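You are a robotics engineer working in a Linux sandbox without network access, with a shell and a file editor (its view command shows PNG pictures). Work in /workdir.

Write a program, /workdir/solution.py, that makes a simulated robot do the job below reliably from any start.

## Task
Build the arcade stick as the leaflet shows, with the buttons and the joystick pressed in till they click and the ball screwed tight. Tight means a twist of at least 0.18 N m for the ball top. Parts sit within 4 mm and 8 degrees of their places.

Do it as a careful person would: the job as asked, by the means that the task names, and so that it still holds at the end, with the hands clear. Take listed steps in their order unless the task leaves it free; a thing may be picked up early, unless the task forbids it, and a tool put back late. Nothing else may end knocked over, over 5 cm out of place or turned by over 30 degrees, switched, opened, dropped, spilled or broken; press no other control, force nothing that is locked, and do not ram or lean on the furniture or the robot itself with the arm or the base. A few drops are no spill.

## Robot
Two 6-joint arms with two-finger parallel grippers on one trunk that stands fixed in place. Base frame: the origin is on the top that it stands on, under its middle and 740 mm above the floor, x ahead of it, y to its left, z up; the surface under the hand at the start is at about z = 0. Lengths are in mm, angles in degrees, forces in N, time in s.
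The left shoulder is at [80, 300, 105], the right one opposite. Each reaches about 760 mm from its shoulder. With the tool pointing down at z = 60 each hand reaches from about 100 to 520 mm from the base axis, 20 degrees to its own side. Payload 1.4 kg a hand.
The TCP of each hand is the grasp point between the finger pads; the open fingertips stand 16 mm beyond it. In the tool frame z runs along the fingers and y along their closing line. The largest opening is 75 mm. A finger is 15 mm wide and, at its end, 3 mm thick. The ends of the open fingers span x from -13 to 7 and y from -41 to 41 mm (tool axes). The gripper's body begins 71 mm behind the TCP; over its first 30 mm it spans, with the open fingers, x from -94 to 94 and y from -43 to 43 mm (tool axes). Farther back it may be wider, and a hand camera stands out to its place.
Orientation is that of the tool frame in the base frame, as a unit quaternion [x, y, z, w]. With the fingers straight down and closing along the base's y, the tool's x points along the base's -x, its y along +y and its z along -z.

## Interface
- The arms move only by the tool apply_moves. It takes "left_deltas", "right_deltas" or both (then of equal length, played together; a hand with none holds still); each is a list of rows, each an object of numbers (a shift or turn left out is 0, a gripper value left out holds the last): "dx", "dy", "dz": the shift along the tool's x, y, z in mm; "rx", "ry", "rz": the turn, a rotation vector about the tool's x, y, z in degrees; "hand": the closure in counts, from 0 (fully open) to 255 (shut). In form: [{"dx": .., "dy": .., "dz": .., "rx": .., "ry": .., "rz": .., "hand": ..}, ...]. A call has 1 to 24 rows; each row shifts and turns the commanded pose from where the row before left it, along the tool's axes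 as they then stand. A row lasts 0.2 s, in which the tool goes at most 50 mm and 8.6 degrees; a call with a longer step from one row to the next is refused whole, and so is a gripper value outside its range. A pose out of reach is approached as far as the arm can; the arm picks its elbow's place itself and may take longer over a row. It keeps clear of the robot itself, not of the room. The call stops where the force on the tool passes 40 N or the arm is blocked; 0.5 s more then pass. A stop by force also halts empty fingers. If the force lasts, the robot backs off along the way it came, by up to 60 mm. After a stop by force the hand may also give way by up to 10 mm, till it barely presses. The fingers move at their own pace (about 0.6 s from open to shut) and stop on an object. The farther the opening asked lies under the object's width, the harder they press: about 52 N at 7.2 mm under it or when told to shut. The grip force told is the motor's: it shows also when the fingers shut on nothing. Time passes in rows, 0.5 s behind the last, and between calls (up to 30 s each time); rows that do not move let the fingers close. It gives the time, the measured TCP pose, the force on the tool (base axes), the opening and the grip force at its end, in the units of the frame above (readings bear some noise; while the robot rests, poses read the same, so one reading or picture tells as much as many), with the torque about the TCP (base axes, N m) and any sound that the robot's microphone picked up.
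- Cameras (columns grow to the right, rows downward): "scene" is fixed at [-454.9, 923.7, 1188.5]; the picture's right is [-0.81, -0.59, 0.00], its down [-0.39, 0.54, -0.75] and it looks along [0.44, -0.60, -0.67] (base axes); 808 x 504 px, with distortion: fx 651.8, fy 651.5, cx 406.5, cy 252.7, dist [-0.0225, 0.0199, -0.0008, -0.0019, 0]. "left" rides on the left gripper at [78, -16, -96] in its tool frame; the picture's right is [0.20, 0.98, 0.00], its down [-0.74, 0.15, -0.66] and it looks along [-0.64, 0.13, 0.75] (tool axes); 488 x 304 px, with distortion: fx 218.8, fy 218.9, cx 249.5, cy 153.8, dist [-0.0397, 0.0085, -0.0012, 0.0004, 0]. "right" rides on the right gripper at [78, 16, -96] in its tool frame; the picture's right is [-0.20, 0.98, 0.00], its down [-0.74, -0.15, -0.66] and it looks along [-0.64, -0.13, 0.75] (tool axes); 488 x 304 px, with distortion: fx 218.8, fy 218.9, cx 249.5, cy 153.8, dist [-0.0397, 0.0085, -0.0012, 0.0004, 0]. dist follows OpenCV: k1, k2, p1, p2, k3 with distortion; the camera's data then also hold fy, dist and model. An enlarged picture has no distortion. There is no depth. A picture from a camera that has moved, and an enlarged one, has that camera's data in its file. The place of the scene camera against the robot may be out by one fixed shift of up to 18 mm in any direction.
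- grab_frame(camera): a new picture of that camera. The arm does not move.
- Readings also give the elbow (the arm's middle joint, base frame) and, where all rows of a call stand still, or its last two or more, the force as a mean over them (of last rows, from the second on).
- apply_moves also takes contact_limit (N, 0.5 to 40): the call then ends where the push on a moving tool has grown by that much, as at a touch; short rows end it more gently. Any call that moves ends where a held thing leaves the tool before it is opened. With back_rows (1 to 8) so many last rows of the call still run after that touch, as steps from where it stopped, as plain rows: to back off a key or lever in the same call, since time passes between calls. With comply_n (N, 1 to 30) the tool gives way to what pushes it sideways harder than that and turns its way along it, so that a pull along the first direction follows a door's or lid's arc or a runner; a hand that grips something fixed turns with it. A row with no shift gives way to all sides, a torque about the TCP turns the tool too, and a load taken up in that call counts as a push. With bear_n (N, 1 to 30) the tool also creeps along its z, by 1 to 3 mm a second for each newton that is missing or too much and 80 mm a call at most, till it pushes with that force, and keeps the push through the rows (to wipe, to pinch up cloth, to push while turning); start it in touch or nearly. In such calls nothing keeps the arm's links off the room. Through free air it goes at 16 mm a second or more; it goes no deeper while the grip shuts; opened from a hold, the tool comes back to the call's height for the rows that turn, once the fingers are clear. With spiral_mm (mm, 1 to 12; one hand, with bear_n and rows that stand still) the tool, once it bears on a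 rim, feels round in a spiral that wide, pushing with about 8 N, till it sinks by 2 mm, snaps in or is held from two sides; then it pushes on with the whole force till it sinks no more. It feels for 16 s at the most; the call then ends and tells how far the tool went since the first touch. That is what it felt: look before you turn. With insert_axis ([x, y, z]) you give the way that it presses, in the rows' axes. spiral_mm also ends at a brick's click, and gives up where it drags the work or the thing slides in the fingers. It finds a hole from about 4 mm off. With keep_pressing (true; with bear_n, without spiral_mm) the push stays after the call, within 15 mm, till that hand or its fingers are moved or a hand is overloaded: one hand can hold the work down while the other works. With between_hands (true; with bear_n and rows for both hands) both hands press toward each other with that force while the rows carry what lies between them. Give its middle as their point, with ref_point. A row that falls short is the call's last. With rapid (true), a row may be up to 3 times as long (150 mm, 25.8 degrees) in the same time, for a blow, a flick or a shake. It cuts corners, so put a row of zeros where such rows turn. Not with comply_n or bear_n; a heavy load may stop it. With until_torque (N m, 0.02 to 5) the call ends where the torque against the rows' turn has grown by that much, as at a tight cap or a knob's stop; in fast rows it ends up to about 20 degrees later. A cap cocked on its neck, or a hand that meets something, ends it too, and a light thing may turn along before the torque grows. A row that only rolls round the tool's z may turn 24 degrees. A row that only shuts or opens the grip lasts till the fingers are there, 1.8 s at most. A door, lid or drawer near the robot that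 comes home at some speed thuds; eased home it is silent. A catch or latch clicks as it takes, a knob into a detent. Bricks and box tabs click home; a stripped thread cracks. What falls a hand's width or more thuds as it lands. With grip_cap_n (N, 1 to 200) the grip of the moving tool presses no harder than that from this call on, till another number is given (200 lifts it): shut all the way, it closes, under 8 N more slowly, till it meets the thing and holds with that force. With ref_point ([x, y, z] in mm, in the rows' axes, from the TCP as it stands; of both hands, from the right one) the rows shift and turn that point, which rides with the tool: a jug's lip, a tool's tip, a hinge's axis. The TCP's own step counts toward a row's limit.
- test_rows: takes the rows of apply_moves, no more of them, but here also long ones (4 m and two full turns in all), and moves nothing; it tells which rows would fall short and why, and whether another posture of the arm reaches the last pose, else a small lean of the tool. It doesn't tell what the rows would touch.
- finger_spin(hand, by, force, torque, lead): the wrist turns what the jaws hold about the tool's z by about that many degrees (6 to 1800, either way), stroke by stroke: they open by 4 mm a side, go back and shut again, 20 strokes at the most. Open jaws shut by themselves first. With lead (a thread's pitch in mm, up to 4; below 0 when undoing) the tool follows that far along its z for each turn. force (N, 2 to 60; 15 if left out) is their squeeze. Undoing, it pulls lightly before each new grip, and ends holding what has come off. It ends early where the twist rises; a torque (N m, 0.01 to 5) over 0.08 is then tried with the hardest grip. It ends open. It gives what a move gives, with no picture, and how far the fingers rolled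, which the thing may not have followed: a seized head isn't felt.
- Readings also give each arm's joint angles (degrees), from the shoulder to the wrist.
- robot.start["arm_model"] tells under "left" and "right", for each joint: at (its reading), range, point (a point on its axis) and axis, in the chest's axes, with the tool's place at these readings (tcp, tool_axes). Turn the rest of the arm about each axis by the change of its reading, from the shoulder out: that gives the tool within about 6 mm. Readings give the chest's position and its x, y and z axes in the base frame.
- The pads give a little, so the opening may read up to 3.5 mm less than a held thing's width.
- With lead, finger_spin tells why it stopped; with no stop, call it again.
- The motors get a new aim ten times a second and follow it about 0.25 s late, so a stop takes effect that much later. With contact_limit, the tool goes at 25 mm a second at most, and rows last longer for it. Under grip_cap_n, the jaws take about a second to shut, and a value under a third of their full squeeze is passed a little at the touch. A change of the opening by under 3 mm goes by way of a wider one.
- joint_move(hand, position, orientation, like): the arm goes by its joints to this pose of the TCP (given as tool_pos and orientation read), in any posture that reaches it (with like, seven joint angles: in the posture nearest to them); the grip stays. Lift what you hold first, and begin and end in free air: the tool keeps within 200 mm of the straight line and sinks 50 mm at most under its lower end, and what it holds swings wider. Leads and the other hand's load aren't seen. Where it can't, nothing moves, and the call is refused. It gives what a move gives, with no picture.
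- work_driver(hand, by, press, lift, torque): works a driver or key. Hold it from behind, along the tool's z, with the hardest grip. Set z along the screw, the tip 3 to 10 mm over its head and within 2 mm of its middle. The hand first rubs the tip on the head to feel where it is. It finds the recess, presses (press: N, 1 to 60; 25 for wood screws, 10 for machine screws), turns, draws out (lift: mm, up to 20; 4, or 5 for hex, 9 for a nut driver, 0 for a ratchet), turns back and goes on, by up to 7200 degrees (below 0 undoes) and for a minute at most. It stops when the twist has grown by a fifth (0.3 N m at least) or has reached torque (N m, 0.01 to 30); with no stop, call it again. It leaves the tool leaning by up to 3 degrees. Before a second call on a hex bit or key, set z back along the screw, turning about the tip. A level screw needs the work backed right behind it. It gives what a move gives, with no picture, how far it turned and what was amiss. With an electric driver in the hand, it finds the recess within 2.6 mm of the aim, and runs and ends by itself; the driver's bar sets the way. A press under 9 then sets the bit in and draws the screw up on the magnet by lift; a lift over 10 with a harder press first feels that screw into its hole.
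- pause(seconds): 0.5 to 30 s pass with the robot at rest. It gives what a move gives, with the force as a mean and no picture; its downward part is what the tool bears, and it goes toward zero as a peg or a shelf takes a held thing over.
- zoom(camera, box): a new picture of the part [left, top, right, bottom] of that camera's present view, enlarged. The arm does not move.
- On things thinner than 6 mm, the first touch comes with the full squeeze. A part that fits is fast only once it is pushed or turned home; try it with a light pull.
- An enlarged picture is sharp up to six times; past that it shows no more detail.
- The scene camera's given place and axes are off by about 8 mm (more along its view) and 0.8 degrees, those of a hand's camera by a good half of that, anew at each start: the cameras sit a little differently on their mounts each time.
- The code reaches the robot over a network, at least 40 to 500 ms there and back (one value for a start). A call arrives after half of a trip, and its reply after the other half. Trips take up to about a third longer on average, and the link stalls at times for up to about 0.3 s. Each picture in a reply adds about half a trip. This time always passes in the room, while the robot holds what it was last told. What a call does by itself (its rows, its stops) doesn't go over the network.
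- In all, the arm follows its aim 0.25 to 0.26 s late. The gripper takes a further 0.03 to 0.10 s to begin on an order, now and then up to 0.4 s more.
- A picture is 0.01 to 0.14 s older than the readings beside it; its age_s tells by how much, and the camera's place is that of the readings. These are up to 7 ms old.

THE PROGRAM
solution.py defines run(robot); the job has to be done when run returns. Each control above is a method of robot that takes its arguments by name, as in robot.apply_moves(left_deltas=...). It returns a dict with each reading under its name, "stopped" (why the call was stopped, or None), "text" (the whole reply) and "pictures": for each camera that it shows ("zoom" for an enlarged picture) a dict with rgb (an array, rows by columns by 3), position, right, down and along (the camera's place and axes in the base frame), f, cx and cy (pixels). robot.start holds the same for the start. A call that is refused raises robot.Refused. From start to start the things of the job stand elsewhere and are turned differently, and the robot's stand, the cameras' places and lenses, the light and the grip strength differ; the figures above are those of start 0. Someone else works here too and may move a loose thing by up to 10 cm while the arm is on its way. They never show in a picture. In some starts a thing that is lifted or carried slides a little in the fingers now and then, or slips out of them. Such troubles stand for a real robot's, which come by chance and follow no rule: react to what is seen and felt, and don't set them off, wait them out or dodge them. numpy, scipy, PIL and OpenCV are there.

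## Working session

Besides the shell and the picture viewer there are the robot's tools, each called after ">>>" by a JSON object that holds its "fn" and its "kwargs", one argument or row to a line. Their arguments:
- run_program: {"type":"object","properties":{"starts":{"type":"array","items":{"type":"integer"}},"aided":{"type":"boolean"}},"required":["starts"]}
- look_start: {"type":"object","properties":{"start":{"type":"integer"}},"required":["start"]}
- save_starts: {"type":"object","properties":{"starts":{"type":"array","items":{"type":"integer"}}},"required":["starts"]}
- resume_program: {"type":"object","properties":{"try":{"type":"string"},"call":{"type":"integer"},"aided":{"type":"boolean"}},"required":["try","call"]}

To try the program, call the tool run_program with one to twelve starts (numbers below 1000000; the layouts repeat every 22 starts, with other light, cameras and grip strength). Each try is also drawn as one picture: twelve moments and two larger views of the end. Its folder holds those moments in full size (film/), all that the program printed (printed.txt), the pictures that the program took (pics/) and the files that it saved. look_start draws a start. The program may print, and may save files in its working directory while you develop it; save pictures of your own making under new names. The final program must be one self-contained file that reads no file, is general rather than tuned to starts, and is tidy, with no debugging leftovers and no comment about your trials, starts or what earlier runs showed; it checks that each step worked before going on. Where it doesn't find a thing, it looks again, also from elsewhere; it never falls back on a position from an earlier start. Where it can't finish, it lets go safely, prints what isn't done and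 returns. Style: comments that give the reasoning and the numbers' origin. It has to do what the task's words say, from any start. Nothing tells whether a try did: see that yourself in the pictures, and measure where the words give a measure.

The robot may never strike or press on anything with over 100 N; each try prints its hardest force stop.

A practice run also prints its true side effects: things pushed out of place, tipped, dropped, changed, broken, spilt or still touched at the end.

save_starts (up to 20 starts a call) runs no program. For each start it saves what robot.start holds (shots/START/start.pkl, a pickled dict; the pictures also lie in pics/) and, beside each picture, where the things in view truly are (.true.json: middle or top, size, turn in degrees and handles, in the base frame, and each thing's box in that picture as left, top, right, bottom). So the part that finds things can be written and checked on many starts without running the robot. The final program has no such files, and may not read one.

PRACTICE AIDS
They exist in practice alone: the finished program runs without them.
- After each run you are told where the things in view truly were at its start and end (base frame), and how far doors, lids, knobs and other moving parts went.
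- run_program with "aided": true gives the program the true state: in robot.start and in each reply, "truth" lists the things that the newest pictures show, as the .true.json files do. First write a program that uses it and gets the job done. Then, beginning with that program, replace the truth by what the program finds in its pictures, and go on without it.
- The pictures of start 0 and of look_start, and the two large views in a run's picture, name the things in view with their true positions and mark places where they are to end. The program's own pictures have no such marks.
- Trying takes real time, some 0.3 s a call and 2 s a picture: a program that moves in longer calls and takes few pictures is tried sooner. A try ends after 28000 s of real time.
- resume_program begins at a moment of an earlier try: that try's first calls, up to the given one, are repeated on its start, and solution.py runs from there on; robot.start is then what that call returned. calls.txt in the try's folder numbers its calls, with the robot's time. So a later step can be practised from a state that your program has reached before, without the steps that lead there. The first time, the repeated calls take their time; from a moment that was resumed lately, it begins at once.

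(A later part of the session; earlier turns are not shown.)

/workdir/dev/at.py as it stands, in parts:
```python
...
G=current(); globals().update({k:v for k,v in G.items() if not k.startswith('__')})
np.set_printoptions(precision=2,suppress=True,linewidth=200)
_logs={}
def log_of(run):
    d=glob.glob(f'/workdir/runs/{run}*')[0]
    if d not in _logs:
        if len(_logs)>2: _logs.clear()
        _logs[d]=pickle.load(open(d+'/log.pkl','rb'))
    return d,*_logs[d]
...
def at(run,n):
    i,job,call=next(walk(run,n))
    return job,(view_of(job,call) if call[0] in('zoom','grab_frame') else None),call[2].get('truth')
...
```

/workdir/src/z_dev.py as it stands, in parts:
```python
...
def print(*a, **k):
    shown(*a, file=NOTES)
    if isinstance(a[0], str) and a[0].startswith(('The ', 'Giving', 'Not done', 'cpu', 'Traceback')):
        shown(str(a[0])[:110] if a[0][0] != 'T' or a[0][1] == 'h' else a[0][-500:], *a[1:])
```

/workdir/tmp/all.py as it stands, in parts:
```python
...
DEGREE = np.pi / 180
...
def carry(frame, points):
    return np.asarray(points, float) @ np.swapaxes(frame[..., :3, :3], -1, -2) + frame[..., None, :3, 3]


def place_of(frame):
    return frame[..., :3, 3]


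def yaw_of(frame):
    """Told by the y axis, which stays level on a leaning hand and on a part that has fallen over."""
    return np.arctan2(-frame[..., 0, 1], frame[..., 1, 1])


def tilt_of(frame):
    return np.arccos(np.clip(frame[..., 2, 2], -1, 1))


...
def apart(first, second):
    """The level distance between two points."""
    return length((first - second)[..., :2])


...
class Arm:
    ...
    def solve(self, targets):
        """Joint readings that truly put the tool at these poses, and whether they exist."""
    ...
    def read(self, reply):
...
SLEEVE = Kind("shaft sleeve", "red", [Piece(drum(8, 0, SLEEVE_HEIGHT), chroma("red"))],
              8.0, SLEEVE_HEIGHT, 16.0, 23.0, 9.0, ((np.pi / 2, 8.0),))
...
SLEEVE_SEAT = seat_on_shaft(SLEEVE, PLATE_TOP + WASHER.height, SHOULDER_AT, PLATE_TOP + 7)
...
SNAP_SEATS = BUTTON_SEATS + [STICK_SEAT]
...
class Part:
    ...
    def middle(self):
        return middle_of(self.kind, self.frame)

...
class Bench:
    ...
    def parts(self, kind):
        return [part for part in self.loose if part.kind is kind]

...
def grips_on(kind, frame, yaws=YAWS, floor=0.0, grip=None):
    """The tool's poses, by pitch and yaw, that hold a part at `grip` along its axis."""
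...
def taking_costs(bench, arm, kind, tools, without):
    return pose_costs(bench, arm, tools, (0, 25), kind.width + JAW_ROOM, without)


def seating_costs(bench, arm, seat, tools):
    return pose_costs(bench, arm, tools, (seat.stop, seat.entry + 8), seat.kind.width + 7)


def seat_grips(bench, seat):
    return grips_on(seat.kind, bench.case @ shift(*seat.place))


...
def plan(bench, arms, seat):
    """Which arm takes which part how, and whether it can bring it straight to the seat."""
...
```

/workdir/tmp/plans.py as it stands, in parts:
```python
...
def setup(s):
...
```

```bash
cd /workdir; sed -n 172,217p runs/030_start141/notes.txt | cut -c1-150; sed -n 286,312p runs/030_start141/notes.txt | cut -c1-150; grep -n "misfits" runs/030_start141/notes.txt
```

```text
 508.6 [313] held 0.81 n 47 [ 0.2 -0.  -0.2 -0.2 -0.4 -0. ]
 508.6 [313] case [ 0.4 -0.2 -0.1  0.1 -0.  -0.2] F [0.3 1.3 1.6]
 508.6 [313] seen [-0.4  0.4 49.4  0.9 -0.1 -0.1] F [0.3 1.3 1.6]
 508.6 [313] trimmed [-0.4  0.4 49.4  0.9 -0.1 -0.1] F [0.3 1.3 1.6]
 514.6 [319] tap [-1.9  0.2 -8.4  0.   0.   0. ] [0. 0.] F [-0.2 -0.1  0.4]
 514.6 [319] sunk [  0.6  -1.8  24.6 -12.3  -4.7   0.1] F [-0.2 -0.1  0.4]
 518.4 [320] lowered [-0.1  0.3 10.7 -0.1 -0.1  0.2] F [1.5 1.  0.4]
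 521.2 [322] case [-0.3  0.3 -0.5  0.2  0.2  0.1] F [-0.7 -0.6 -1.4]
 521.2 [322] seated 0.94 n 90 [ 0.2  0.3  0.1 -0.1 -0.3 -0.2] [] 0.1
 521.2 [322] --- shaft sleeve right 1.4 True [227.1 -41.7  15.5] pitch 0 tilt 0
 526.6 [325] seen [ 0.5 -0.7 -1.7] [ 0.5  0.5 -1.7] 2.3 0.95
 531.4 [327] gripped [ 0.9  0.9  0.2  0.2 -0.3  0.2] 14.0 F [-0.4  0.7  1.8]
 535.5 [329] held 1.00 n 15 [-0.1 -0.2  0.8  0.2  0.8  0. ]
 535.5 [329] case [ 0.6  0.4  0.7 -0.5 -0.3 -0.3] F [1.9 0.2 1.2]
 537.5 [331] held 1.00 n 28 [-0.2  0.1  0.1  0.6  1.1  0. ]
 537.5 [331] case [ 0.7  1.  -0.1 -0.3 -0.   0.1] F [ 1.4 -1.1  0.5]
 537.5 [331] seen [-0.4  0.9 47.7 -0.6  0.8 -0.4] F [ 1.4 -1.1  0.5]
 539.5 [333] trimmed [ 0.4  0.5 45.  -1.8  0.9 -0.4] F [-0.8 -0.1 -0.3]
 545.3 [339] tap [-2.  -0.8 -5.6  0.   0.   0. ] [0. 0.] F [-0.1 -0.5  1.9]
 545.3 [339] sunk [  0.3  -2.1  25.4 -13.9   4.3  -0.4] F [-0.1 -0.5  1.9]
 549.3 [340] lowered [ 0.9  0.4  6.5 -0.   0.1  0.2] F [ 2.  -1.   1.6]
 551.9 [342] case [ 0.7  0.4 -0.3 -0.   0.1 -0. ] F [-2.1 -0.8 -1.6]
 551.9 [342] seated 0.93 n 52 [-0.1  0.1  0.5  0.5  0.   0.1] [0.84, 0.74, 0.61] 0.33
 551.9 [342] --- ball top right 0.3 True [ 239.8 -130.    16. ] pitch 0 tilt 0
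 556.9 [345] seen [-0.9 -0.1 -2.2] [ 0.7  0.2 -2.2] 2.3 0.83
 561.6 [347] gripped [ 1.2  0.3  0.5  0.1 -0.2 -0.1] 32.2 F [0.8 0.3 3.5]
 565.3 [349] held 0.86 n 30 [ 0.9 -0.6  0.4 -0.  -0.  -0. ]
 565.3 [349] case [ 0.2  0.6  0.3 -0.1  0.  -0.1] F [0.7 1.6 1.2]
 567.1 [351] held 0.79 n 42 [-1.3  0.4  2.2  0.  -0.  -0. ]
 567.1 [351] case [ 0.8  0.4 -0.  -0.1 -0.1  0. ] F [ 1.  -0.1  0.8]
 567.1 [351] seen [-1.  -0.9 18.8 -0.  -0.1 -0.2] F [ 1.  -0.1  0.8]
 569.2 [353] trimmed [-0.4  0.1 14.1 -1.5  0.9 -0.3] F [-0.9  0.1  0. ]
 573.1 [357] tap [ 3.   0.  -2.7  0.   0.   0. ] [3.5 0. ] F [ 0.8  0.  10.4]
 580.6 [365] tap [-3.4 -0.7 -4.5  0.   0.   0. ] [0. 0.] F [-0.5  0.1  7.3]
 586.4 [371] tap [-3.4 -0.6 -3.4  0.   0.   0. ] [0. 0.] F [-0.3 -0.1  4.1]
 592.1 [377] tap [-3.  -0.5 -2.9  0.   0.   0. ] [0. 0.] F [ 1.9 -0.2  8.4]
 599.7 [385] tap [-3.2 -0.4 -2.5  0.   0.   0. ] [0. 0.] F [ 1.1 -0.3  7.2]
 607.4 [393] tap [-2.2 -0.3 -1.7  0.   0.   0. ] [0. 0.] F [2.1 0.  7.8]
 615.0 [401] tap [-1.8 -0.2 -2.   0.   0.   0. ] [0. 0.] F [ 2.1 -0.7  7.1]
 622.6 [409] tap [ 3.3 -0.6 -4.7  0.   0.   0. ] [0.2 0. ] F [ 1.4 -0.5 13.6]
 630.2 [417] tap [ 3.8 -1.5 -8.3  0.   0.   0. ] [0.2 0. ] F [ 0.2 -1.1 10.8]
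 630.2 [417] sunk [  3.1   2.6   2.6 -27.4  17.    0.5] F [ 0.2 -1.1 10.8]
 634.4 [419] case [-0.4  0.2 -0.2  0.3  0.1 -0.3] F [1.4 0.4 1.5]
 634.4 [419] seated 0.08 n 6 [-0.5  0.3 -0.3 -0.1 -0.1 -0. ] [0.28, 0.29, 0.29] 0.07
The ball top: it is not in its seat.
 634.4 [419] SETBACK
The ball top: it is not in its seat.
 976.9 [543] SETBACK
 978.7 [544] search right 7.88 0
 984.1 [546] search right 5.06 0
 988.2 [548] search right 4.35 0
 994.2 [550] search right 2.63 0
 999.1 [552] search right 1.79 0
1005.0 [555] --- ball top right 2.1 True [ 224.5 -323.3   68. ] pitch 0 tilt 0
1010.1 [558] seen [ 1.2  1.  -1. ] [ 0.7 -0.1 -1. ] 2.3 0.74
1014.6 [560] gripped [ 0.3 -0.3  0.9 -0.   0.   0. ] 32.8 F [-0.1  0.6  2.4]
1016.6 [562] held 0.83 n 30 [-0.9 -0.1  0.7 -0.   0.   0. ]
1016.6 [562] case [-0.2  0.7 -0.2 -0.1  0.1 -0.1] F [ 1.7 -0.8  1. ]
1018.4 [564] held 0.80 n 45 [-1.   0.5  1.5 -0.   0.  -0. ]
1018.4 [564] case [ 0.7  0.8 -0.1 -0.  -0.  -0. ] F [ 0.7 -0.8  1.5]
1018.4 [564] seen [-0.6 -0.2 19.2  0.1 -0.1 -0.3] F [ 0.7 -0.8  1.5]
1022.4 [568] trimmed [ 0.4  0.1 13.6 -0.4  2.  -0.2] F [-0.2 -0.7 -0.1]
1029.9 [576] tap [ 3.1 -0.3 -1.2  0.   0.   0. ] [3.5 0. ] F [ 1.1 -0.3 12.2]
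1037.5 [584] tap [ 0.1  0.  -0.5  0.   0.   0. ] [0. 0.] F [ 2.2 -0.  11.4]
1045.1 [592] tap [-2.5  0.3  0.1  0.   0.   0. ] [-1.2 -0.2] F [ 3.2 -0.4 12.1]
1052.7 [600] tap [-1.6 -0.8  0.4  0.   0.   0. ] [-0.5 -1. ] F [ 3.5 -0.3 11.3]
1060.3 [608] tap [ 0.1  0.6 -0.5  0.   0.   0. ] [-0.5  1. ] F [ 3.5 -0.5 15. ]
1067.9 [616] tap [ 7.5 -1.7 -7.   0.   0.   0. ] [ 0.5 -1.2] F [ 5.3 -1.   7.2]
1067.9 [616] sunk [ 7.6  0.4  4.  -7.  29.9 -0. ] F [ 5.3 -1.   7.2]
1071.7 [618] case [-1.   0.4  0.1  0.2  0.2 -0.3] F [-0.2  1.  -1. ]
1071.7 [618] seated 0.06 n 5 [ 0.4 -0.6  2.2  0.1  0.1  0.1] [0.24, 0.22, 0.2] 0.06
The ball top: it is not in its seat.
1071.7 [618] SETBACK
1:  98.9 [42] misfits [0.4 0.4 0.6 0.7 0.8 0.4 0.7 1.4 0.7 0.7 0.7 0.7 0.4] 15 [np.float64(0.8923076923076924), np.float64(0.8733031674208145)]
```

```bash
cd /workdir; for d in runs/029* runs/030*; do echo "== $d"; awk '/--- ball top/{p=1} p&&/ (tap|sunk|seen|held|gripped|trimmed|seated) /{print} p&&/seated/{exit}' $d/notes.txt | grep " tap \|sunk\|seated" | cut -c8-110 | sed 's/ 0\.   0\.   0\. //' ; done
```

```text
== runs/029_start100
[473] tap [ 3.5  0.5 -2.5 ] [3.5 0. ] F [-2.   1.3  2.6]
[479] tap [-0.  -0.1 -2.1 ] [0. 0.] F [-2.1  2.9  1.6]
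[487] tap [ 2.   0.6 -5.7 ] [1.2 0. ] F [-1.6  2.1  0.8]
[487] sunk [2.  0.7 5.3 1.6 0.4 0.1] F [-1.6  2.1  0.8]
[489] seated 0.56 n 44 [ 2.6  0.4  2.5 -0.   0.7 -0.1] [0.92, 0.96, 0.81] 0.83
== runs/029_start116
[407] tap [ 2.7  1.6 -1.7 ] [3.5 0. ] F [-1.3  2.2  3.1]
[415] tap [-0.4  0.1 -0.8 ] [0. 0.] F [-0.4  0.5  0.6]
[423] tap [ 0.4  0.5 -1.6 ] [1.2 0. ] F [-1.1  1.8  2. ]
[431] tap [ 0.4  0.4 -1.6 ] [0.6 1. ] F [-1.3  1.8  0.6]
[435] tap [ 0.1  0.9 -1.7 ] [-0.6  1. ] F [-1.7  3.6 -0.3]
[443] tap [-1.9 -0.1 -1.8 ] [-1.2  0. ] F [-1.1  1.7  2.7]
[451] tap [-0.5 -1.2 -3.5 ] [-0.6 -1. ] F [-0.7  1.2  0.1]
[451] sunk [ 0.4 -1.2  7.6  0.2  0.9 -0.2] F [-0.7  1.2  0.1]
[453] seated 0.95 n 83 [ 1.2 -0.8  5.1  0.3  0.5 -0. ] [0.9, 0.97, 0.81] 0.94
== runs/029_start121
[601] tap [ 2.8  0.6 -1.1 ] [3.5 0. ] F [-0.1 -0.   4.7]
[609] tap [-0.3  0.5 -1.6 ] [0. 0.] F [ 0.1 -0.1  2.3]
[617] tap [-1.5  2.2 -1.7 ] [1.2 0. ] F [0.2 0.1 2.3]
[621] tap [ 0.4  1.3 -1.2 ] [0.6 1. ] F [-0.   0.   1.5]
[627] tap [-0.8  1.5   0. ] [-0.6  1. ] F [-0.   0.1  1.2]
[635] tap [-3.   1.1 -1.8 ] [-1.2  0. ] F [-1.2  1.7  1.9]
[643] tap [-1.9  0.5 -1.6 ] [-0.6 -1. ] F [-0.4  0.9  1.8]
[651] tap [ 0.1 -0.6 -1.4 ] [ 0.6 -1. ] F [0.4 0.1 0.8]
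[659] tap [ 1.2  0.5 -1.7 ] [2.2 0. ] F [ 0.4 -0.5  1.1]
[667] tap [-0.3  3.3 -1.5 ] [1.9 1.1] F [-1.7  1.8  1.7]
[675] tap [1.4 0.1 0.6 0.  0.  0. ] [1.1 1.9] F [ 0.6 -0.6  1.2]
[681] tap [-0.5  2.7  0.5 ] [0.  2.2] F [0.3 0.2 0.8]
[689] tap [-1.6  2.6 -1.  ] [-1.1  1.9] F [ 0.1 -0.   3.5]
[697] tap [-4.   3.3 -1.9 ] [-1.9  1.1] F [-1.1  2.   1.8]
[705] tap [-2.3 -0.1 -1.9 ] [-2.2  0. ] F [-2.8  4.1  0.9]
[713] tap [-2.1 -0.8 -0.5 ] [-1.9 -1.1] F [-0.6  1.3  0.1]
[719] tap [-1.6 -2.4  2.2 ] [-1.1 -1.9] F [-0.9  0.8  0.5]
[727] tap [ 0.7 -2.9  3.6 ] [-0.  -2.2] F [ 0.3 -0.4  1.1]
[735] tap [ 1.1 -2.3 -1.4 ] [ 1.1 -1.9] F [-1.   1.5  2.9]
[735] sunk [ 2.5 -0.6  9.6  3.9 -3.   1.8] F [-1.   1.5  2.9]
[737] seated 0.04 n 4 [ 0.2  0.8  3.1 -0.2  0.  -0. ] [0.11, 0.04, 0.04] 0.06
== runs/030_start132
[810] tap [ 3.4  0.1 -4.1 ] [3.5 0. ] F [-1.4  1.1  3.9]
[818] tap [-0.2  0.1 -4.2 ] [0. 0.] F [-1.5  1.2  3.7]
[822] tap [ 0.4 -0.6 -4.4 ] [ 0.8 -0.8] F [-1.4  1.   3.9]
[828] tap [ 0.8  0.9 -4.4 ] [0.5 1.2] F [-1.7  1.3  3.6]
[834] tap [-1.2 -1.2 -4.2 ] [-1.5 -1. ] F [-2.2  1.5  3.2]
[842] tap [-1.4  1.  -4.2 ] [-1.2  1. ] F [-1.5  0.9  4. ]
[848] tap [ 1.9 -0.8 -8.3 ] [ 1.5 -1. ] F [-1.9  1.4  1.1]
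[848] sunk [ 1.1 -1.7  2.7  2.7  0.7  0.4] F [-1.9  1.4  1.1]
[850] seated 0.81 n 65 [ 1.1 -1.   4.3  0.2  0.3  0. ] [0.96, 0.99, 0.85] 0.82
== runs/030_start133
[501] tap [ 3.1  0.5 -3.3 ] [3.5 0. ] F [-2.1  1.9  3.7]
[509] tap [-0.2  2.  -7.5 ] [0. 0.] F [-3.4  2.5  1.1]
[509] sunk [ 2.  -0.1  3.5  1.8 -2.4 -0. ] F [-3.4  2.5  1.1]
[511] seated 0.84 n 66 [ 0.2  0.8  4.2 -0.1  0.   0.1] [0.97, 0.97, 0.84] 0.82
== runs/030_start134
[461] tap [ 3.3 -0.2 -2.  ] [3.5 0. ] F [-2.3  1.3  4.6]
[469] tap [-1.   0.3 -5.5 ] [0. 0.] F [-2.5  2.1  2. ]
[469] sunk [-0.2  1.   5.5  2.4  0.   0.2] F [-2.5  2.1  2. ]
[471] seated 0.84 n 67 [ 0.7  0.5  4.7 -0.1  0.2  0. ] [0.96, 0.98, 0.89] 0.85
== runs/030_start135
== runs/030_start136
== runs/030_start137
[390] tap [ 3.4 -0.4 -3.9 ] [3.5 0. ] F [-1.9  1.9  3.4]
[396] tap [ 0.6  0.4 -3.7 ] [0. 0.] F [-1.9  1.5  2.8]
[400] tap [-1.  -0.8 -4.  ] [-0.8 -0.5] F [-1.7  2.2  3.3]
[406] tap [-1.2  0.5 -4.1 ] [-1.  1.] F [-1.6  1.5  2.9]
[412] tap [ 1.  -0.9 -8.2 ] [ 1.  -1.2] F [-2.   2.2  0.7]
[412] sunk [ 1.3  0.1  2.8 -0.6  2.7  0.3] F [-2.   2.2  0.7]
[414] seated 0.85 n 67 [ 0.8 -1.1  4.5  0.2  0.2  0. ] [0.96, 0.98, 0.85] 0.86
== runs/030_start139
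[372] tap [ 3.2  0.5 -3.2 ] [3.5 0. ] F [-2.4  2.1  3.2]
[380] tap [ 0.3  1.6 -7.2 ] [0. 0.] F [-2.9  3.4  0.2]
[380] sunk [ 1.7 -0.2  3.8  1.4 -1.8 -0.1] F [-2.9  3.4  0.2]
[382] seated 0.88 n 70 [ 0.8  1.1  4.4 -0.3  0.1  0.1] [0.95, 0.98, 0.86] 0.88
== runs/030_start140
[375] tap [ 3.1  0.1 -3.3 ] [3.5 0. ] F [-2.1 -0.7  4.6]
[379] tap [ 0.2 -0.6 -3.5 ] [0. 0.] F [-1.8 -1.   4.1]
[383] tap [-0.3  0.4 -3.5 ] [-0.2  0.8] F [-1.4 -0.5  4.3]
[387] tap [ 0.7  0.7 -7.4 ] [1. 1.] F [-2.1 -0.9  1.6]
[387] sunk [ 0.5  0.8  3.6 -2.   1.7  0. ] F [-2.1 -0.9  1.6]
[389] seated 0.84 n 67 [ 1.4  1.   3.7 -0.3  0.4 -0.2] [0.96, 0.97, 0.85] 0.85
== runs/030_start141
[357] tap [ 3.   0.  -2.7 ] [3.5 0. ] F [ 0.8  0.  10.4]
[365] tap [-3.4 -0.7 -4.5 ] [0. 0.] F [-0.5  0.1  7.3]
[371] tap [-3.4 -0.6 -3.4 ] [0. 0.] F [-0.3 -0.1  4.1]
[377] tap [-3.  -0.5 -2.9 ] [0. 0.] F [ 1.9 -0.2  8.4]
[385] tap [-3.2 -0.4 -2.5 ] [0. 0.] F [ 1.1 -0.3  7.2]
[393] tap [-2.2 -0.3 -1.7 ] [0. 0.] F [2.1 0.  7.8]
[401] tap [-1.8 -0.2 -2.  ] [0. 0.] F [ 2.1 -0.7  7.1]
[409] tap [ 3.3 -0.6 -4.7 ] [0.2 0. ] F [ 1.4 -0.5 13.6]
[417] tap [ 3.8 -1.5 -8.3 ] [0.2 0. ] F [ 0.2 -1.1 10.8]
[417] sunk [  3.1   2.6   2.6 -27.4  17.    0.5] F [ 0.2 -1.1 10.8]
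[419] seated 0.08 n 6 [-0.5  0.3 -0.3 -0.1 -0.1 -0. ] [0.28, 0.29, 0.29] 0.07
== runs/030_start142
== runs/030_start143
== runs/030_start145
[441] tap [ 3.6 -0.4 -4.4 ] [3.5 0. ] F [-2.1 -1.9  3. ]
[445] tap [ 0.  -0.4 -4.7 ] [0. 0.] F [-2.4 -1.9  2.9]
[451] tap [-0.   1.5 -4.4 ] [0.  1.2] F [-1.9 -1.9  3.2]
[459] tap [-1.6  0.3 -4.7 ] [-1.5  0. ] F [-2.2 -1.5  2.7]
[465] tap [ 1.1  0.5 -8.5 ] [1.5 0.2] F [-2.6 -1.1  0.4]
[465] sunk [ 1.   0.7  2.5 -1.4  1.1  0. ] F [-2.6 -1.1  0.4]
[467] seated 0.71 n 56 [ 1.2  0.7  3.5 -0.2  0.2 -0.1] [0.97, 0.98, 0.89] 0.68
```

```bash
cd /workdir; sed -n 100,360p src/b_arm.py
```

```text
    def moments(self, q):
        """The weight's moment about each joint, in N m."""
        tool, axes, points = self.chain(q)
        hand = carry(tool, [[-38, 0, -110]])
        centres = np.concatenate([(points[..., 1:3, :] + points[..., 2:4, :]) / 2, points[..., 4:, :], hand], -2)
        levers = centres[..., None, :, :] - points[..., :, None, :]
        borne = np.triu(np.ones((6, 5)), -1) * LINK_MASSES * 9.81e-3
        return (np.cross(np.einsum("...jmk,jm->...jk", levers, borne), -UP) * axes).sum(-1)

    def bend(self, q, way=0.0, errors=None):
        """True minus read joint angles."""
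        offset, sag, play = self.errors if errors is None else errors
        return offset + sag * self.moments(q) - play * way

    def aim_for(self, q, sides=0.0):
        """The aim that brings joints to q which turn to these sides (-1 or 1), and holds the others (0)."""
        moments = self.moments(q)
        return q + sides * (FRICTION + LOAD_FRICTION * np.abs(moments)) - DROOP * moments

    def tool_for(self, q, way=0.0):
        return self.foot @ self.nominal(q + self.bend(q, way))

    def true_chain(self, q, way=0.0):
        tool, axes, points = self.chain(q + self.bend(q, way))
        return self.foot @ tool, axes @ self.foot[:3, :3].T, carry(self.foot, points)

    @property
    def tool(self):
        return self.tool_for(self.q, self.way)

    def solve(self, targets):
        """Joint readings that truly put the tool at these poses, and whether they exist."""
        targets = inverse(self.foot) @ targets
        wrist = carry(targets, [[-44, 0, -166]])[..., 0, :] - self.base
        heading = np.arctan2(wrist[..., 1], wrist[..., 0])
        q = np.zeros(heading.shape + (6,)) + np.array([0, 15, 90, 60, 90, 0]) * DEGREE
        q[..., 0] = self.sense * heading
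        q[..., 5] = self.sense * wrap(heading - yaw_of(targets))
        weight = np.array([1, 1, 1, 200, 200, 200])   # a radian counts as the hand's length
        for _ in range(16):
            tool, jacobian = self.jacobian(q)
            miss = weight * self.difference(tool, targets)
            jacobian = jacobian * weight[:, None]
            across = np.swapaxes(jacobian, -1, -2)
            step = np.linalg.solve(across @ jacobian + 9 * np.eye(6), across @ miss[..., None])[..., 0]
            q = q + step / np.maximum(1, np.abs(step).max(-1, keepdims=True) / 0.4)
        q = q - self.bend(q - self.bend(q))
        return q, (length(miss) < 0.1) & (self.range_left(q) > 0)

    @staticmethod
    def difference(start, end):
        rotation = end[..., :3, :3] @ np.swapaxes(start[..., :3, :3], -1, -2)
        return np.concatenate([place_of(end) - place_of(start), turn_vector(rotation)], -1)

    def range_left(self, q):
        room = np.minimum(q - self.limits[0], self.limits[1] - q).min(-1) - LIMIT_ROOM
        return np.minimum(room, q[..., 2] - 15 * DEGREE)   # a straight elbow cannot be steered

    # ---- readings

    def read(self, reply):
        def value(name):
            return np.array(reply[self.side + "_" + name], float)

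        # The angles are told to 0.1 degree (0.7 mm at the tool), the tool's place to
        # 0.1 mm: weigh each by its rounding.
        q = np.radians(value("joint angles")[self.used])
        told = pose(Rotation.from_quat(value("orientation")).as_matrix(), value("tool_pos"))
        tool, jacobian = self.jacobian(q)
        weight = np.array([1, 1, 1, 80, 80, 80]) / 0.05
        system = np.vstack([jacobian * weight[:, None], np.eye(6) / (0.03 * DEGREE)])
        q = q + np.linalg.lstsq(system, np.r_[weight * self.difference(tool, told), np.zeros(6)], rcond=None)[0]
        self.arrive(q)
        self.opening = float(value("opening"))
        self.force = value("mean force" if self.side + "_mean force" in reply else "force")
        self.torque = value("torque")
        return reply

    def read_picture(self, picture):
        """The arm creeps on by a mm or two after a move; a picture's data tell where it has got to."""
        tool, jacobian = self.jacobian(self.q)
        miss = self.difference(tool, camera_pose(picture) @ inverse(self.given_mount))
        self.arrive(self.q + np.linalg.solve(jacobian, miss))
        return picture

    def arrive(self, q):
        self.way = np.clip(self.way + (q - self.q) / (0.2 * DEGREE), -1, 1)
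        self.q = q

    # ---- motion

    def move(self, control, **arguments):
        """Makes a call that moves the arm.  Till it has run to its end, the commanded pose is unknown."""
        self.aim = None
        reply = self.read(self.link.call(control, **arguments))
        if reply["stopped"]:
            raise Setback(f"the {self.side} arm was stopped: {reply['stopped']}")
        if "out of reach" in reply["text"]:
            raise Setback(f"the {self.side} arm has fallen short")

    def aim_at(self, aim):
        """Sets the commanded pose outright."""
        aim = np.clip(aim, self.limits[0] + DEGREE / 2, self.limits[1] - DEGREE / 2)
        target = self.nominal(aim)
        self.move("joint_move", hand=self.side, position=place_of(target).tolist(),
                  orientation=Rotation.from_matrix(target[:3, :3]).as_quat().tolist())
        self.aim = aim

    def relax(self):
        self.aim_at(self.aim_for(self.q))

    def anchor(self):
        """Makes the commanded pose known again, without moving the arm."""
        if self.aim is not None:
            return
        try:
            self.relax()
        except Refusal:
            # The arm stands at the edge of what the robot allows; a step toward the middle of its reach leaves it.
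            out = level(place_of(self.tool) - self.base)
            self.play(np.r_[12 * (np.sign(300 - length(out)) * unit(out) + UP) @ self.tool[:3, :3], 0, 0, 0][None])
            self.relax()

    def play(self, steps, opening=None, **options):
        rows = [dict(zip(("dx", "dy", "dz", "rx", "ry", "rz"), np.r_[step[:3], np.degrees(step[3:])].tolist()))
                for step in steps.round(9)]
        if opening is not None:
            rows[0]["hand"] = int(round(255 * (1 - np.clip(opening / FULL_OPENING, 0, 1))))
        for first in range(0, len(rows), 24):
            self.move("apply_moves", **{self.side + "_deltas": rows[first:first + 24]}, **options)

    def send(self, aims, opening=None, **options):
        """Plays these aims, a row each (more where a step is too long for one)."""
        path = [self.aim]
        for aim in np.clip(aims, self.limits[0] + DEGREE / 2, self.limits[1] - DEGREE / 2):
            for count in itertools.count(1):
                part = np.linspace(path[-1], aim, count + 1)
                steps = self.steps(part)
                if length(steps[:, :3]).max() < 49 and length(steps[:, 3:]).max() < 8.5 * DEGREE:
                    break
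            path += list(part[1:])
        self.play(self.steps(np.array(path)), opening, **options)
        self.aim = path[-1]

    def steps(self, path):
        tools = self.nominal(path)
        return untwist(inverse(tools[:-1]) @ tools[1:])

    def follow(self, postures, pace=30.0, opening=None, wait=0, free=True, **options):
        """Goes through these postures at `pace` mm a row, leading each joint by its friction.

        It first waits so many rows for the fingers.  A move that isn't `free` may be held back.
        """
        self.anchor()
        path = np.vstack([self.q, postures])
        steps = self.steps(path)
        # 4.5 mm count as a degree, so that turns of the hand take their time too.
        spans = np.maximum.reduce([length(steps[:, :3]), length(steps[:, 3:]) * 260,
                                   np.abs(np.diff(path, axis=0)).max(1) * 200])
        along = np.r_[0, np.cumsum(spans + 1e-6)]
        count = int(np.ceil(along[-1] / pace)) + (2 if along[-1] > 8 else 0)
        speed = np.minimum(np.minimum(np.arange(count) + 1.0, count - np.arange(count) - 0.5), 2.0)
        marks = np.r_[0, np.cumsum(speed)] / speed.sum() * along[-1]
        path = np.column_stack([np.interp(marks, along, joint) for joint in path.T])
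        rest = self.aim_for(self.q)
        sides, aims = np.clip((self.aim - rest) / (self.aim_for(self.q, 1) - rest), -1, 1), []
        for before, after in zip(path, path[1:]):
            sides = np.where(np.abs(after - before) > 0.03 * DEGREE, np.sign(after - before), sides)
            aims.append(self.aim_for(after, sides))
        self.send([self.aim] * wait + aims + aims[-1:], opening, **options)
        short = length(place_of(self.nominal(path[-1]) - self.nominal(self.q)))
        if free and short > 10: print("dev: short", round(short, 1), self.force, np.degrees(path[-1] - self.q))  # dev
        # Friction alone leaves up to about 10 mm.
        if free and short > 16:
            self.aim = None
            raise Setback(f"the {self.side} arm is held back")
        # Each row adds a little scatter to the robot's own aim; where the joints end tells of it.
        moved = free & (np.abs(path[-1] - path[max(0, count - 2)]) > 0.4 * DEGREE)
        self.aim = self.aim - np.where(moved, 0.5 * np.clip(path[-1] - self.q, -DEGREE, DEGREE), 0)

    def line(self, target, start=None):
        """Postures along the straight way to a pose of the tool, or None."""
        start = self.tool if start is None else start
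        step = self.difference(start, target)
        share = np.linspace(0, 1, int(max(length(step[:3]), 200 * length(step[3:])) / 12) + 2)[1:, None]
        q, found = self.solve(pose(turn(share * step[3:]) @ start[:3, :3], place_of(start) + share * step[:3]))
        return q if found[-1] and found.mean() > 0.6 else None

    def go(self, target, pace=14.0, opening=None, wait=0, free=True):
        postures = self.line(target)
        if postures is None:
            raise Setback(f"the {self.side} arm cannot reach {place_of(target).round()}")
        self.follow(postures, pace, opening, wait, free)

    def fingers(self, opening, rows=3, **options):
        self.anchor()
        self.send([self.aim] * rows, opening, **options)

    def nudge(self, step):
        """Turns some joints by a little, while the others rest inside their friction.

        Rows scatter by about 1 mm; joint_move repeats to a third of that.
        """
        self.aim_at(self.aim_for(self.q + step, np.sign(step)))
        self.read(self.link.call("pause", seconds=0.5))   # the wrist creeps for that long

    def levers(self, point):
        """Where a point that rides with the tool is, and how each joint moves it (a row each)."""
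        tool, axes, points = self.true_chain(self.q, self.way)
        here = carry(tool, [point])[0]
        return here, np.cross(axes, here - points)

    def sink(self, point, depth):
        """Lowers a point of the tool by the shoulder alone, which moves it nearly straight down."""
        self.nudge(np.eye(6)[1] * -depth / self.levers(point)[1][1, 2])

    def trim(self, point, goal, above=0.0, across=0.45, yaw=None, tries=5):
        """Holds a point of the tool so high above `goal` that sinking brings it there.

        The two wrist joints do it, at the cost of a quarter degree of tilt for each mm:
        they are the ones that can make small steps.
        """
        for _ in range(tries):
            here, levers = self.levers(point)
            step = np.zeros(6)
            if yaw is not None:
                step[5] = self.sense * wrap(yaw_of(self.tool) - yaw)
                step[5] *= abs(step[5]) > 0.25 * DEGREE
            step[[1, 3, 4]] = np.linalg.solve(levers[[1, 3, 4]].T, goal - here - levers[5] * step[5])
            step[1] += above / levers[1, 2]
            effect = length(levers * step[:, None])
            step[:5] *= (effect > [0, 2, 0, across, across, 0])[:5]
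            if not step.any():
                return
            if max(effect[3], effect[4]) > 4:
                miss = np.r_[goal + above * UP - here, 0, 0, 0]
                step = np.linalg.lstsq(self.jacobian(self.q)[1], miss, rcond=None)[0]
                step *= np.abs(step) > 0.1 * DEGREE
            self.nudge(step)

    def lead_for(self, point, force, torque=np.zeros(3)):
        """How far the aim has to lead each joint for a point of the tool to push and twist so hard.

        Led by just that, the soft wrist doesn't swerve.
        """
        axes = self.true_chain(self.q, self.way)[1]
        return (self.levers(point)[1] @ force / 1000 + axes @ torque) / STIFFNESS

    def press(self, point, force, rows=3):
        """Pushes straight down at a point that already touches, the force growing evenly."""
        self.anchor()
        goal = self.aim_for(self.q, np.eye(6)[1]) + self.lead_for(point, -force * UP)
        self.send(list(np.linspace(self.aim, goal, rows + 1)[1:]) + [goal])

    def wring(self, torque):
        """Twists clockwise about the upright, with that torque at most; returns what the thing bears at rest."""
        lead = self.lead_for(np.zeros(3), np.zeros(3), -torque * UP)
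        self.aim_at(self.aim_for(self.q, np.eye(6)[5] * np.sign(lead)) + lead)
        self.read(self.link.call("pause", seconds=0.5))
        return self.torque[2]
```

```bash
cd /workdir; sed -n 1,99p src/b_arm.py; cat tmp/plans.py | head -50
```

```text
# ---------------------------------------------------------------- the arm

# Measured on this kind of arm: the motors' stiffness (N m/rad) and how far the aim has to lead
# a joint before its friction lets go.  Each N m of weight on a joint adds friction, and droop.
STIFFNESS = np.array([80.0, 80.0, 80.0, 10.0, 10.0, 10.0])
FRICTION = np.array([0.35, 0.24, 0.24, 0.53, 0.58, 0.55]) * DEGREE
LOAD_FRICTION = np.array([0, 0.11, 0.11, 0.3, 0, 0]) * DEGREE
DROOP = np.array([0, 0.025, 0.025, 0.15, 0, 0]) * DEGREE
# The joints' true angles differ from their readings by an offset, a sag under the
# arm's weight (per N m) and play in the gears.  These are the usual values and their
# spread; the calibration finds the present ones.
USUAL_ERRORS = np.array([[0, 0, 0, 0, 0, 0],
                         [0, 0.06, 0.12, 0.4, 0.7, 0],
                         [0.1, 0.05, 0.05, 0.08, 0.08, 0.15]]) * DEGREE
ERROR_SPREAD = np.array([[2.5, 2.5, 2.5, 2.5, 2.5, 2.5],
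                         [0.001, 0.05, 0.06, 0.25, 0.25, 0.001],
                         [0.06, 0.04, 0.04, 0.06, 0.06, 0.15]]) * DEGREE
# The arm's foot may also stand off its place and lean (three shifts, three turns).
USUAL_FOOT = np.array([0, 0, 0, 0, -0.8 * DEGREE, 0])
FOOT_SPREAD = np.array([10, 4, 3, 0.5 * DEGREE, 0.5 * DEGREE, 1e-4])
# Rough masses (kg) of the links behind joints 2 to 6, only for the shape of the sag.
LINK_MASSES = np.array([1.3, 1.0, 0.45, 0.4, 0.7])
# An aim beyond a joint's range is clipped and so lost track of; friction lead and
# the controller's scatter need this much room.
LIMIT_ROOM = 2.5 * DEGREE
FULL_OPENING = 75.0


class Link:
    """The robot's controls.  A refusal becomes a Setback, and sounds are kept till they are cleared."""

    def __init__(self, robot):
        self.robot, self.start, self.heard = robot, robot.start, ""

    def call(self, control, **arguments):
        try:
            reply = getattr(self.robot, control)(**arguments)
        except self.robot.Refused as refusal:
            raise Refusal(f"{control} was refused: {refusal}") from None
        self.heard += f" {reply.get('heard') or ''}"
        return reply


class Arm:
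    """One arm, steered joint by joint.

    The robot only takes steps of a commanded pose and never tells that pose, so it is
    set once by joint_move and from then on kept here as the joint angles `aim`.
    """

    def __init__(self, link, side):
        self.link, self.side = link, side
        model = link.start["arm_model"][side]
        chest = np.array(link.start["chest position"], float)
        self.used = [i for i, (low, high) in enumerate(model["range"]) if low < high]
        self.at = np.radians(model["at"])[self.used]
        self.limits = np.radians(model["range"])[self.used].T
        self.points = np.array(model["point"])[self.used] + chest
        self.axes = unit(np.array(model["axis"])[self.used])
        rotation = Rotation.from_matrix(np.transpose(model["tool_axes"])).as_matrix()
        self.tool_at = pose(rotation, model["tcp"] + chest)
        self.screws = np.zeros((6, 4, 4))
        self.screws[:, :3, :3] = np.cross(np.eye(3), self.axes[:, None])
        self.screws[:, :3, 3] = np.cross(self.points, self.axes)
        self.base = self.points[0]
        self.sense = np.sign(self.axes[0, 2])   # the arms are mirrored: joint 1 counts inward on both
        self.room_outside = side == "left"      # on the right there may be a wall close by
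        self.errors, self.foot = USUAL_ERRORS.copy(), np.eye(4)
        self.given_mount = inverse(self.tool_at) @ camera_pose(link.start["pictures"][side])
        self.mount = self.given_mount
        self.aim = None
        self.way = np.zeros(6)    # -1 to 1: on which side of its play each gear stands
        self.q = self.at
        self.read(link.start)

    # ---- kinematics; all of it also works on stacks of postures

    def links(self, q):
        """How each link has moved from the model's posture."""
        angle = (q - self.at)[..., None, None]
        steps = np.eye(4) + np.sin(angle) * self.screws + (1 - np.cos(angle)) * (self.screws @ self.screws)
        for i in range(1, 6):
            steps[..., i, :, :] = steps[..., i - 1, :, :] @ steps[..., i, :, :]
        return steps

    def nominal(self, q):
        return self.links(q)[..., 5, :, :] @ self.tool_at

    def chain(self, q):
        """The tool's pose and each joint's axis and point."""
        links = self.links(q)
        axes = np.einsum("...ij,...j->...i", links[..., :3, :3], self.axes)
        points = np.einsum("...ij,...j->...i", links[..., :3, :3], self.points) + place_of(links)
        return links[..., 5, :, :] @ self.tool_at, axes, points

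    def jacobian(self, q):
        tool, axes, points = self.chain(q)
        columns = np.concatenate([np.cross(axes, place_of(tool)[..., None, :] - points), axes], -1)
        return tool, np.swapaxes(columns, -1, -2)
exec(open('/workdir/dev/lib.py').read())
TRUTH=pickle.load(open('/workdir/tmp/truth.pkl','rb'))
NAMED={k.name:k for k in KINDS}
def kind_of(t): return NAMED.get(t['name'].replace('arcade ','').replace('small ','').replace(' unit',''))
def setup(s):
    st=pickle.load(open(f'/workdir/shots/{s}/start.pkl','rb'))
    arms=[Arm(Dummy(st),x) for x in('left','right')]
    b=Bench(arms); T=TRUTH[s]; c=[t for t in T if 'case' in t['name']][0]
    b.case=upright(*c['centre'][:2],52,c['yaw']*DEGREE); b.unnoticed*=0
    b.loose=[Part(kind_of(t),upright(*t['centre'][:2],14*(kind_of(t) is WASHER),t['yaw']*DEGREE),1) for t in T if kind_of(t)]
    L={1:(525.5,-47),2:(519.5,17),3:(522.5,-76),4:(531.5,-39),5:(519.5,-23),6:(533,-233),7:(527,-39),8:(528.5,-227),9:(515,-241),10:(519.5,28),11:(533,-169),20:(522,-110)}
    b.leaflet=leaning(*L.get(s,(522,b.case[1,3])))
    b.stand=([upright(*p.frame[:2,3],0,yaw_of(p.frame)) for p in b.parts(WASHER)]+[None])[0]
    b.wall=min([b.wall]+[p.middle[1]-62 for p in b.loose]); arms[1].room_outside=b.wall<-520
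    return arms,b
if __name__=='__main__':
  for s in map(int,sys.argv[1:]) if sys.argv[1:] else range(22):
    arms,b=setup(s); out=[]; t0=time.time()
    for seat in SEATS:
        if not b.parts(seat.kind): out.append('-'); b.filled+=1; continue
        try:
            p=plan(b,arms,seat); b.loose.remove(p.part)
            out.append('%s%s%.0f/%.0f'%(p.arm.side[0],'' if p.direct else '*',p.cost,180-tilt_of(p.tool)/DEGREE))
        except Setback as e: out.append('NONE'+str(b.parts(seat.kind)[0].middle[:2].round()))
        b.filled+=1
    print(s,' '.join(out),'%.0fs'%(time.time()-t0),flush=True)
```

```bash
cd /workdir; cat > tmp/rad.py <<'E'
exec(open('/workdir/tmp/plans.py').read().split("if __name__")[0])
for s in range(22):
    arms,b=setup(s)
    P=carry(b.case,[x.place for x in SNAP_SEATS])
    r=[apart(P,a.base) for a in arms]
    print(s,place_of(b.case)[:2].round(),round(yaw_of(b.case)/DEGREE),'stick L/R',r[0][-1].round(),r[1][-1].round(),'buttons R min',r[1][:-1].min().round(),'max',r[1][:-1].max().round())
print(arms[1].points, arms[1].base)
E
python3 tmp/rad.py
```

```text
0 [324. -23.] -91 stick L/R 346.0 447.0 buttons R min 272.0 max 409.0
1 [325. -27.] -89 stick L/R 348.0 442.0 buttons R min 273.0 max 409.0
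2 [345.  23.] -91 stick L/R 334.0 496.0 buttons R min 318.0 max 454.0
3 [349. -82.] 178 stick L/R 533.0 440.0 buttons R min 271.0 max 406.0
4 [218. -34.] -177 stick L/R 403.0 374.0 buttons R min 223.0 max 359.0
5 [322. -38.] -84 stick L/R 349.0 425.0 buttons R min 270.0 max 405.0
6 [ 311. -255.] -96 stick L/R 529.0 284.0 buttons R min 201.0 max 308.0
7 [328. -21.] -90 stick L/R 347.0 450.0 buttons R min 278.0 max 414.0
8 [ 302. -241.] -108 stick L/R 522.0 298.0 buttons R min 165.0 max 291.0
9 [ 281. -290.] -1 stick L/R 613.0 132.0 buttons R min 205.0 max 333.0
10 [330. -40.] -90 stick L/R 361.0 435.0 buttons R min 268.0 max 404.0
11 [ 298. -147.] -178 stick L/R 543.0 367.0 buttons R min 195.0 max 323.0
12 [225. -13.] 165 stick L/R 413.0 373.0 buttons R min 261.0 max 382.0
13 [ 342. -178.] -92 stick L/R 476.0 347.0 buttons R min 231.0 max 354.0
14 [270.  23.] -90 stick L/R 274.0 458.0 buttons R min 268.0 max 401.0
15 [330. -40.] -90 stick L/R 361.0 435.0 buttons R min 268.0 max 404.0
16 [330. -40.] -90 stick L/R 361.0 435.0 buttons R min 268.0 max 405.0
17 [ 326. -242.] -90 stick L/R 520.0 295.0 buttons R min 224.0 max 328.0
18 [ 330. -440.] -90 stick L/R 701.0 265.0 buttons R min 254.0 max 390.0
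19 [331. -52.] -89 stick L/R 369.0 425.0 buttons R min 263.0 max 399.0
20 [ 337. -145.] -88 stick L/R 443.0 359.0 buttons R min 237.0 max 362.0
21 [287.  14.] 6 stick L/R 336.0 326.0 buttons R min 342.0 max 478.0
[[  60.1 -300.    64.1]
 [  80.1 -299.8  105. ]
 [ 193.  -298.6  343.7]
 [ 444.4 -296.1  364.4]
 [ 483.1 -295.7  289.9]
 [ 443.2 -295.7  255.1]] [  60.1 -300.    64.1]
```

```bash
cd /workdir; cat > tmp/q1.py <<'E'
exec(open('/workdir/dev/at.py').read())
job,v,t=at('030_start142',357)
b=job.bench
print('filled',b.filled,[(p.kind.name,p.middle.round(),round(p.sharpness,2),round(tilt_of(p.frame)/DEGREE)) for p in b.loose], b.wall, b.border, b.leaflet[:3,3], yaw_of(b.leaflet)/DEGREE)
d,start,calls=log_of('030_start142')
seen={}
for n,k,r in calls:
    if not isinstance(r,str):
        for x in r.get('truth') or []: seen[x['name']]=x
for x in seen.values():
    if 'button' not in x['name']: print(x['name'],x.get('centre'),x.get('yaw'),x.get('size'))
part=b.parts(SLEEVE)[0]
for arm in job.calibrated:
    tools=grips_on(SLEEVE,part.frame)
    c=taking_costs(b,arm,SLEEVE,tools,part)
    q,found=arm.solve(tools)
    print(arm.side,np.isfinite(c).sum(),found.sum(1), c.min(1))
    print(seating_costs(b,arm,SLEEVE_SEAT,seat_grips(b,SLEEVE_SEAT)).min(1))
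E
python3 tmp/q1.py 2>&1 | cut -c1-250; grep -n "misfits\|leaflet" runs/030_start142/notes.txt
```

```text
1: 104.4 [37] misfits [0.4 0.7 0.9 0.7 0.5 0.6 0.5 0.5 0.3 0.7 0.6 0.5 0.6] 13 [np.float64(0.8525345622119815), np.float64(0.8557213930348259)]
2:dev: leaflet [521.   28.    0.8] 0.36
```

```bash
cd /workdir; python3 tmp/q1.py; echo rc $?; grep -n "^def print\|shown" src/z_dev.py | head; head -c 600 notes.txt
```

```text
rc 0
86:shown = print
89:def print(*a, **k):
90:    shown(*a, file=NOTES)
92:        shown(str(a[0])[:110] if a[0][0] != 'T' or a[0][1] == 'h' else a[0][-500:], *a[1:])
filled 12 [('shaft sleeve', array([464., -85.,  16.]), np.float64(0.91), 0), ('shaft sleeve', array([726., 207.,  16.]), np.float64(0.36), 0), ('ball top', array([482., 139.,  16.]), np.float64(1.69), 0)] -537.4991473413852 227.91718262294478 [521.  28.   0.] 0.7500000000000002
arcade stick case [330.0, -40.0, 26.0] -90.0 [280.0, 176.0, 52.0]
dust washer [320.0, 48.0, 55.0] -118.0 [40.0, 40.0, 2.0]
shaft sleeve [453.0, -82.0, 16.0] -132.0 [16.0, 16.0, 31.0]
joystick unit [320.0, 48.0, 61.0] 180.0 [54.0, 54.0, 73.0]
ball top [468.0, 143.0, 16.0] 179.0 [35.0, 35.0, 32.0]
boot stick [367.0, 319.0
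```

```bash
cd /workdir; cat notes.txt | cut -c1-250 | tail -22; sed -i 's/^np.set_printoptions(precision=2,suppress=True,linewidth=200)/np.set_printoptions(precision=2,suppress=True,linewidth=200); print=shown/' dev/at.py; grep -n " seen \[" runs/030_start142/notes.txt | grep -v " F " | cut -c1-100
```

```text
filled 12 [('shaft sleeve', array([464., -85.,  16.]), np.float64(0.91), 0), ('shaft sleeve', array([726., 207.,  16.]), np.float64(0.36), 0), ('ball top', array([482., 139.,  16.]), np.float64(1.69), 0)] -537.4991473413852 227.91718262294478 [521.  
arcade stick case [330.0, -40.0, 26.0] -90.0 [280.0, 176.0, 52.0]
dust washer [320.0, 48.0, 55.0] -118.0 [40.0, 40.0, 2.0]
shaft sleeve [453.0, -82.0, 16.0] -132.0 [16.0, 16.0, 31.0]
joystick unit [320.0, 48.0, 61.0] 180.0 [54.0, 54.0, 73.0]
ball top [468.0, 143.0, 16.0] 179.0 [35.0, 35.0, 32.0]
boot stick [367.0, 319.0, 29.0] -90.0 [18.0, 8.0, 47.0]
card holder [337.0, 365.0, 8.0] -90.0 [120.0, 224.0, 16.0]
washer rest [312.0, 148.0, 7.0] -117.0 [36.0, 24.0, 14.0]
sound card [237.0, 366.0, 38.0] -90.0 [94.0, 16.0, 56.0]
network card [277.0, 366.0, 38.0] -90.0 [94.0, 16.0, 56.0]
leaflet [606.0, 35.0, 133.0] -89.0 [420.0, 193.0, 265.0]
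left 15 [ 0  0  0  0 11 16 18  0  0  0  1  2  3  4] [  inf   inf   inf   inf  7.61 14.97  2.4    inf   inf   inf   inf   inf  3.7  17.21]
[8.12 3.19 1.26 1.15 1.09 1.06 1.04 2.3  1.69 1.55 1.49 1.44 1.38 1.34]
right 164 [24 32 31 30 27 25 24 18 15 13 13 12 11 11] [1.6  1.35 0.58 0.44 1.35 1.16 1.01 1.44 1.32 1.22 1.16 1.14 1.67 1.91]
[ inf  inf 4.39 1.51 1.23 1.12 1.07  inf 5.21 2.05 1.85 1.73 1.58 1.5 ]
5: 127.9 [48] seen [ 0.1 -1.3 -2.3] [ 0.6  0.8 -2.3] 2.3 1.0
19: 170.2 [70] seen [-0.7  2.4 -1.2] [ 0.  -0.3 -1.2] 2.3 0.99
33: 229.1 [102] seen [ 0.3 -1.7 -2.8] [ 0.6 -1.  -2.8] 2.3 0.96
46: 262.2 [118] seen [-0.7  1.6 -1.8] [ 1.  -0.2 -1.8] 2.3 1.0
60: 295.7 [135] seen [ 0.4 -0.9 -1.8] [ 0.8  0.1 -1.8] 2.3 0.97
65: 311.3 [141] seen [ 0.7 -0.6 -2.3] [ 0.2 -1.  -2.3] 2.3 0.96
79: 353.1 [164] seen [-0.2 -1.2 -2.3] [ 0.6 -0.8 -2.3] 2.3 0.97
96: 396.4 [186] seen [ 0.7 -1.2 -1. ] [ 0.4  0.  -1. ] 2.3 0.97
110: 437.9 [207] seen [ 0.3 -0.2 -2.5] [ 0.5 -1.  -2.5] 2.3 0.96
124: 476.6 [228] seen [ 0.9  0.4 -2.5] [ 1.  -0.5 -2.5] 2.3 0.98
138: 511.2 [249] seen [-0.   0.1 -1.9] [ 0.9  1.1 -1.9] 2.3 0.99
152: 556.2 [273] seen [ 1.2  0.5 -0.9] [ 0.5 -0.2 -0.9] 2.3 0.7
167: 613.7 [305] seen [ 1.   1.8 -0.9] [ 0.1  0.3 -0.9] 2.3 0.84
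```

```bash
cd /workdir; sed -n 176,190p runs/030_start142/notes.txt | cut -c1-150; ls runs/030_start142/ck_* | tail -2; cat > tmp/q1.py <<'E'
exec(open('/workdir/dev/at.py').read())
job,v,t=at('030_start142',357)
b=job.bench
print('filled',b.filled,[(p.kind.name,p.middle.round(),round(p.sharpness,2),round(tilt_of(p.frame)/DEGREE)) for p in b.loose])
try:
    p=plan(b,job.calibrated,SLEEVE_SEAT); print(p.cost,p.arm.side,p.part.middle)
except Setback as e: print(e)
E
python3 tmp/q1.py
```

```text
 644.3 [325] tap [ 0.7 -0.1 -1.3  0.   0.   0. ] [0.8 0.2] F [-1.9  1.8  4.1]
 649.4 [329] tap [ 0.1  0.1 -1.1  0.   0.   0. ] [0. 1.] F [-2.   1.7  4.2]
 654.5 [333] tap [-1.2  0.6 -0.8  0.   0.   0. ] [-0.8  1. ] F [-1.9  1.8  4.1]
 664.5 [341] tap [ 1.5 -1.2 -1.5  0.   0.   0. ] [ 0.  -1.2] F [-1.7  1.9  4.1]
 674.5 [349] tap [-0.5 -0.2 -8.5  0.   0.   0. ] [ 0.  -1.2] F [-1.5  0.7  0.2]
 674.5 [349] sunk [-0.5 -0.1 24.5  2.9  4.2  0.7] F [-1.5  0.7  0.2]
 677.6 [350] lowered [-0.  -0.6 10.8  0.1  0.2 -0.1] F [ 2.6 -1.5  1.1]
 680.7 [352] case [-0.5 -0.1 -0.9  0.2 -0.5  0.2] F [-0.4  0.2 -1.8]
 680.7 [352] seated 0.96 n 92 [-0.   0.4  0.8 -0.1  0.2  0. ] [] 0.11
 680.7 [352] --- shaft sleeve right 3.6 True [463.5 -84.9  15.5] pitch 18 tilt 0
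dev: gone shaft sleeve [463.5 -84.9  15.5] 0.53125
 690.0 [356] not as known
The shaft sleeve: no grip brings the shaft sleeve to its seat.
 690.0 [356] SETBACK
The shaft sleeve: no grip brings the shaft sleeve to its seat.
runs/030_start142/ck_0301_seat.bin
runs/030_start142/ck_0352_seat.bin
filled 12 [('shaft sleeve', array([464., -85.,  16.]), np.float64(0.91), 0), ('shaft sleeve', array([726., 207.,  16.]), np.float64(0.36), 0), ('ball top', array([482., 139.,  16.]), np.float64(1.69), 0)]
3.5993133898697716 right [463.52 -84.94  15.5 ]
```

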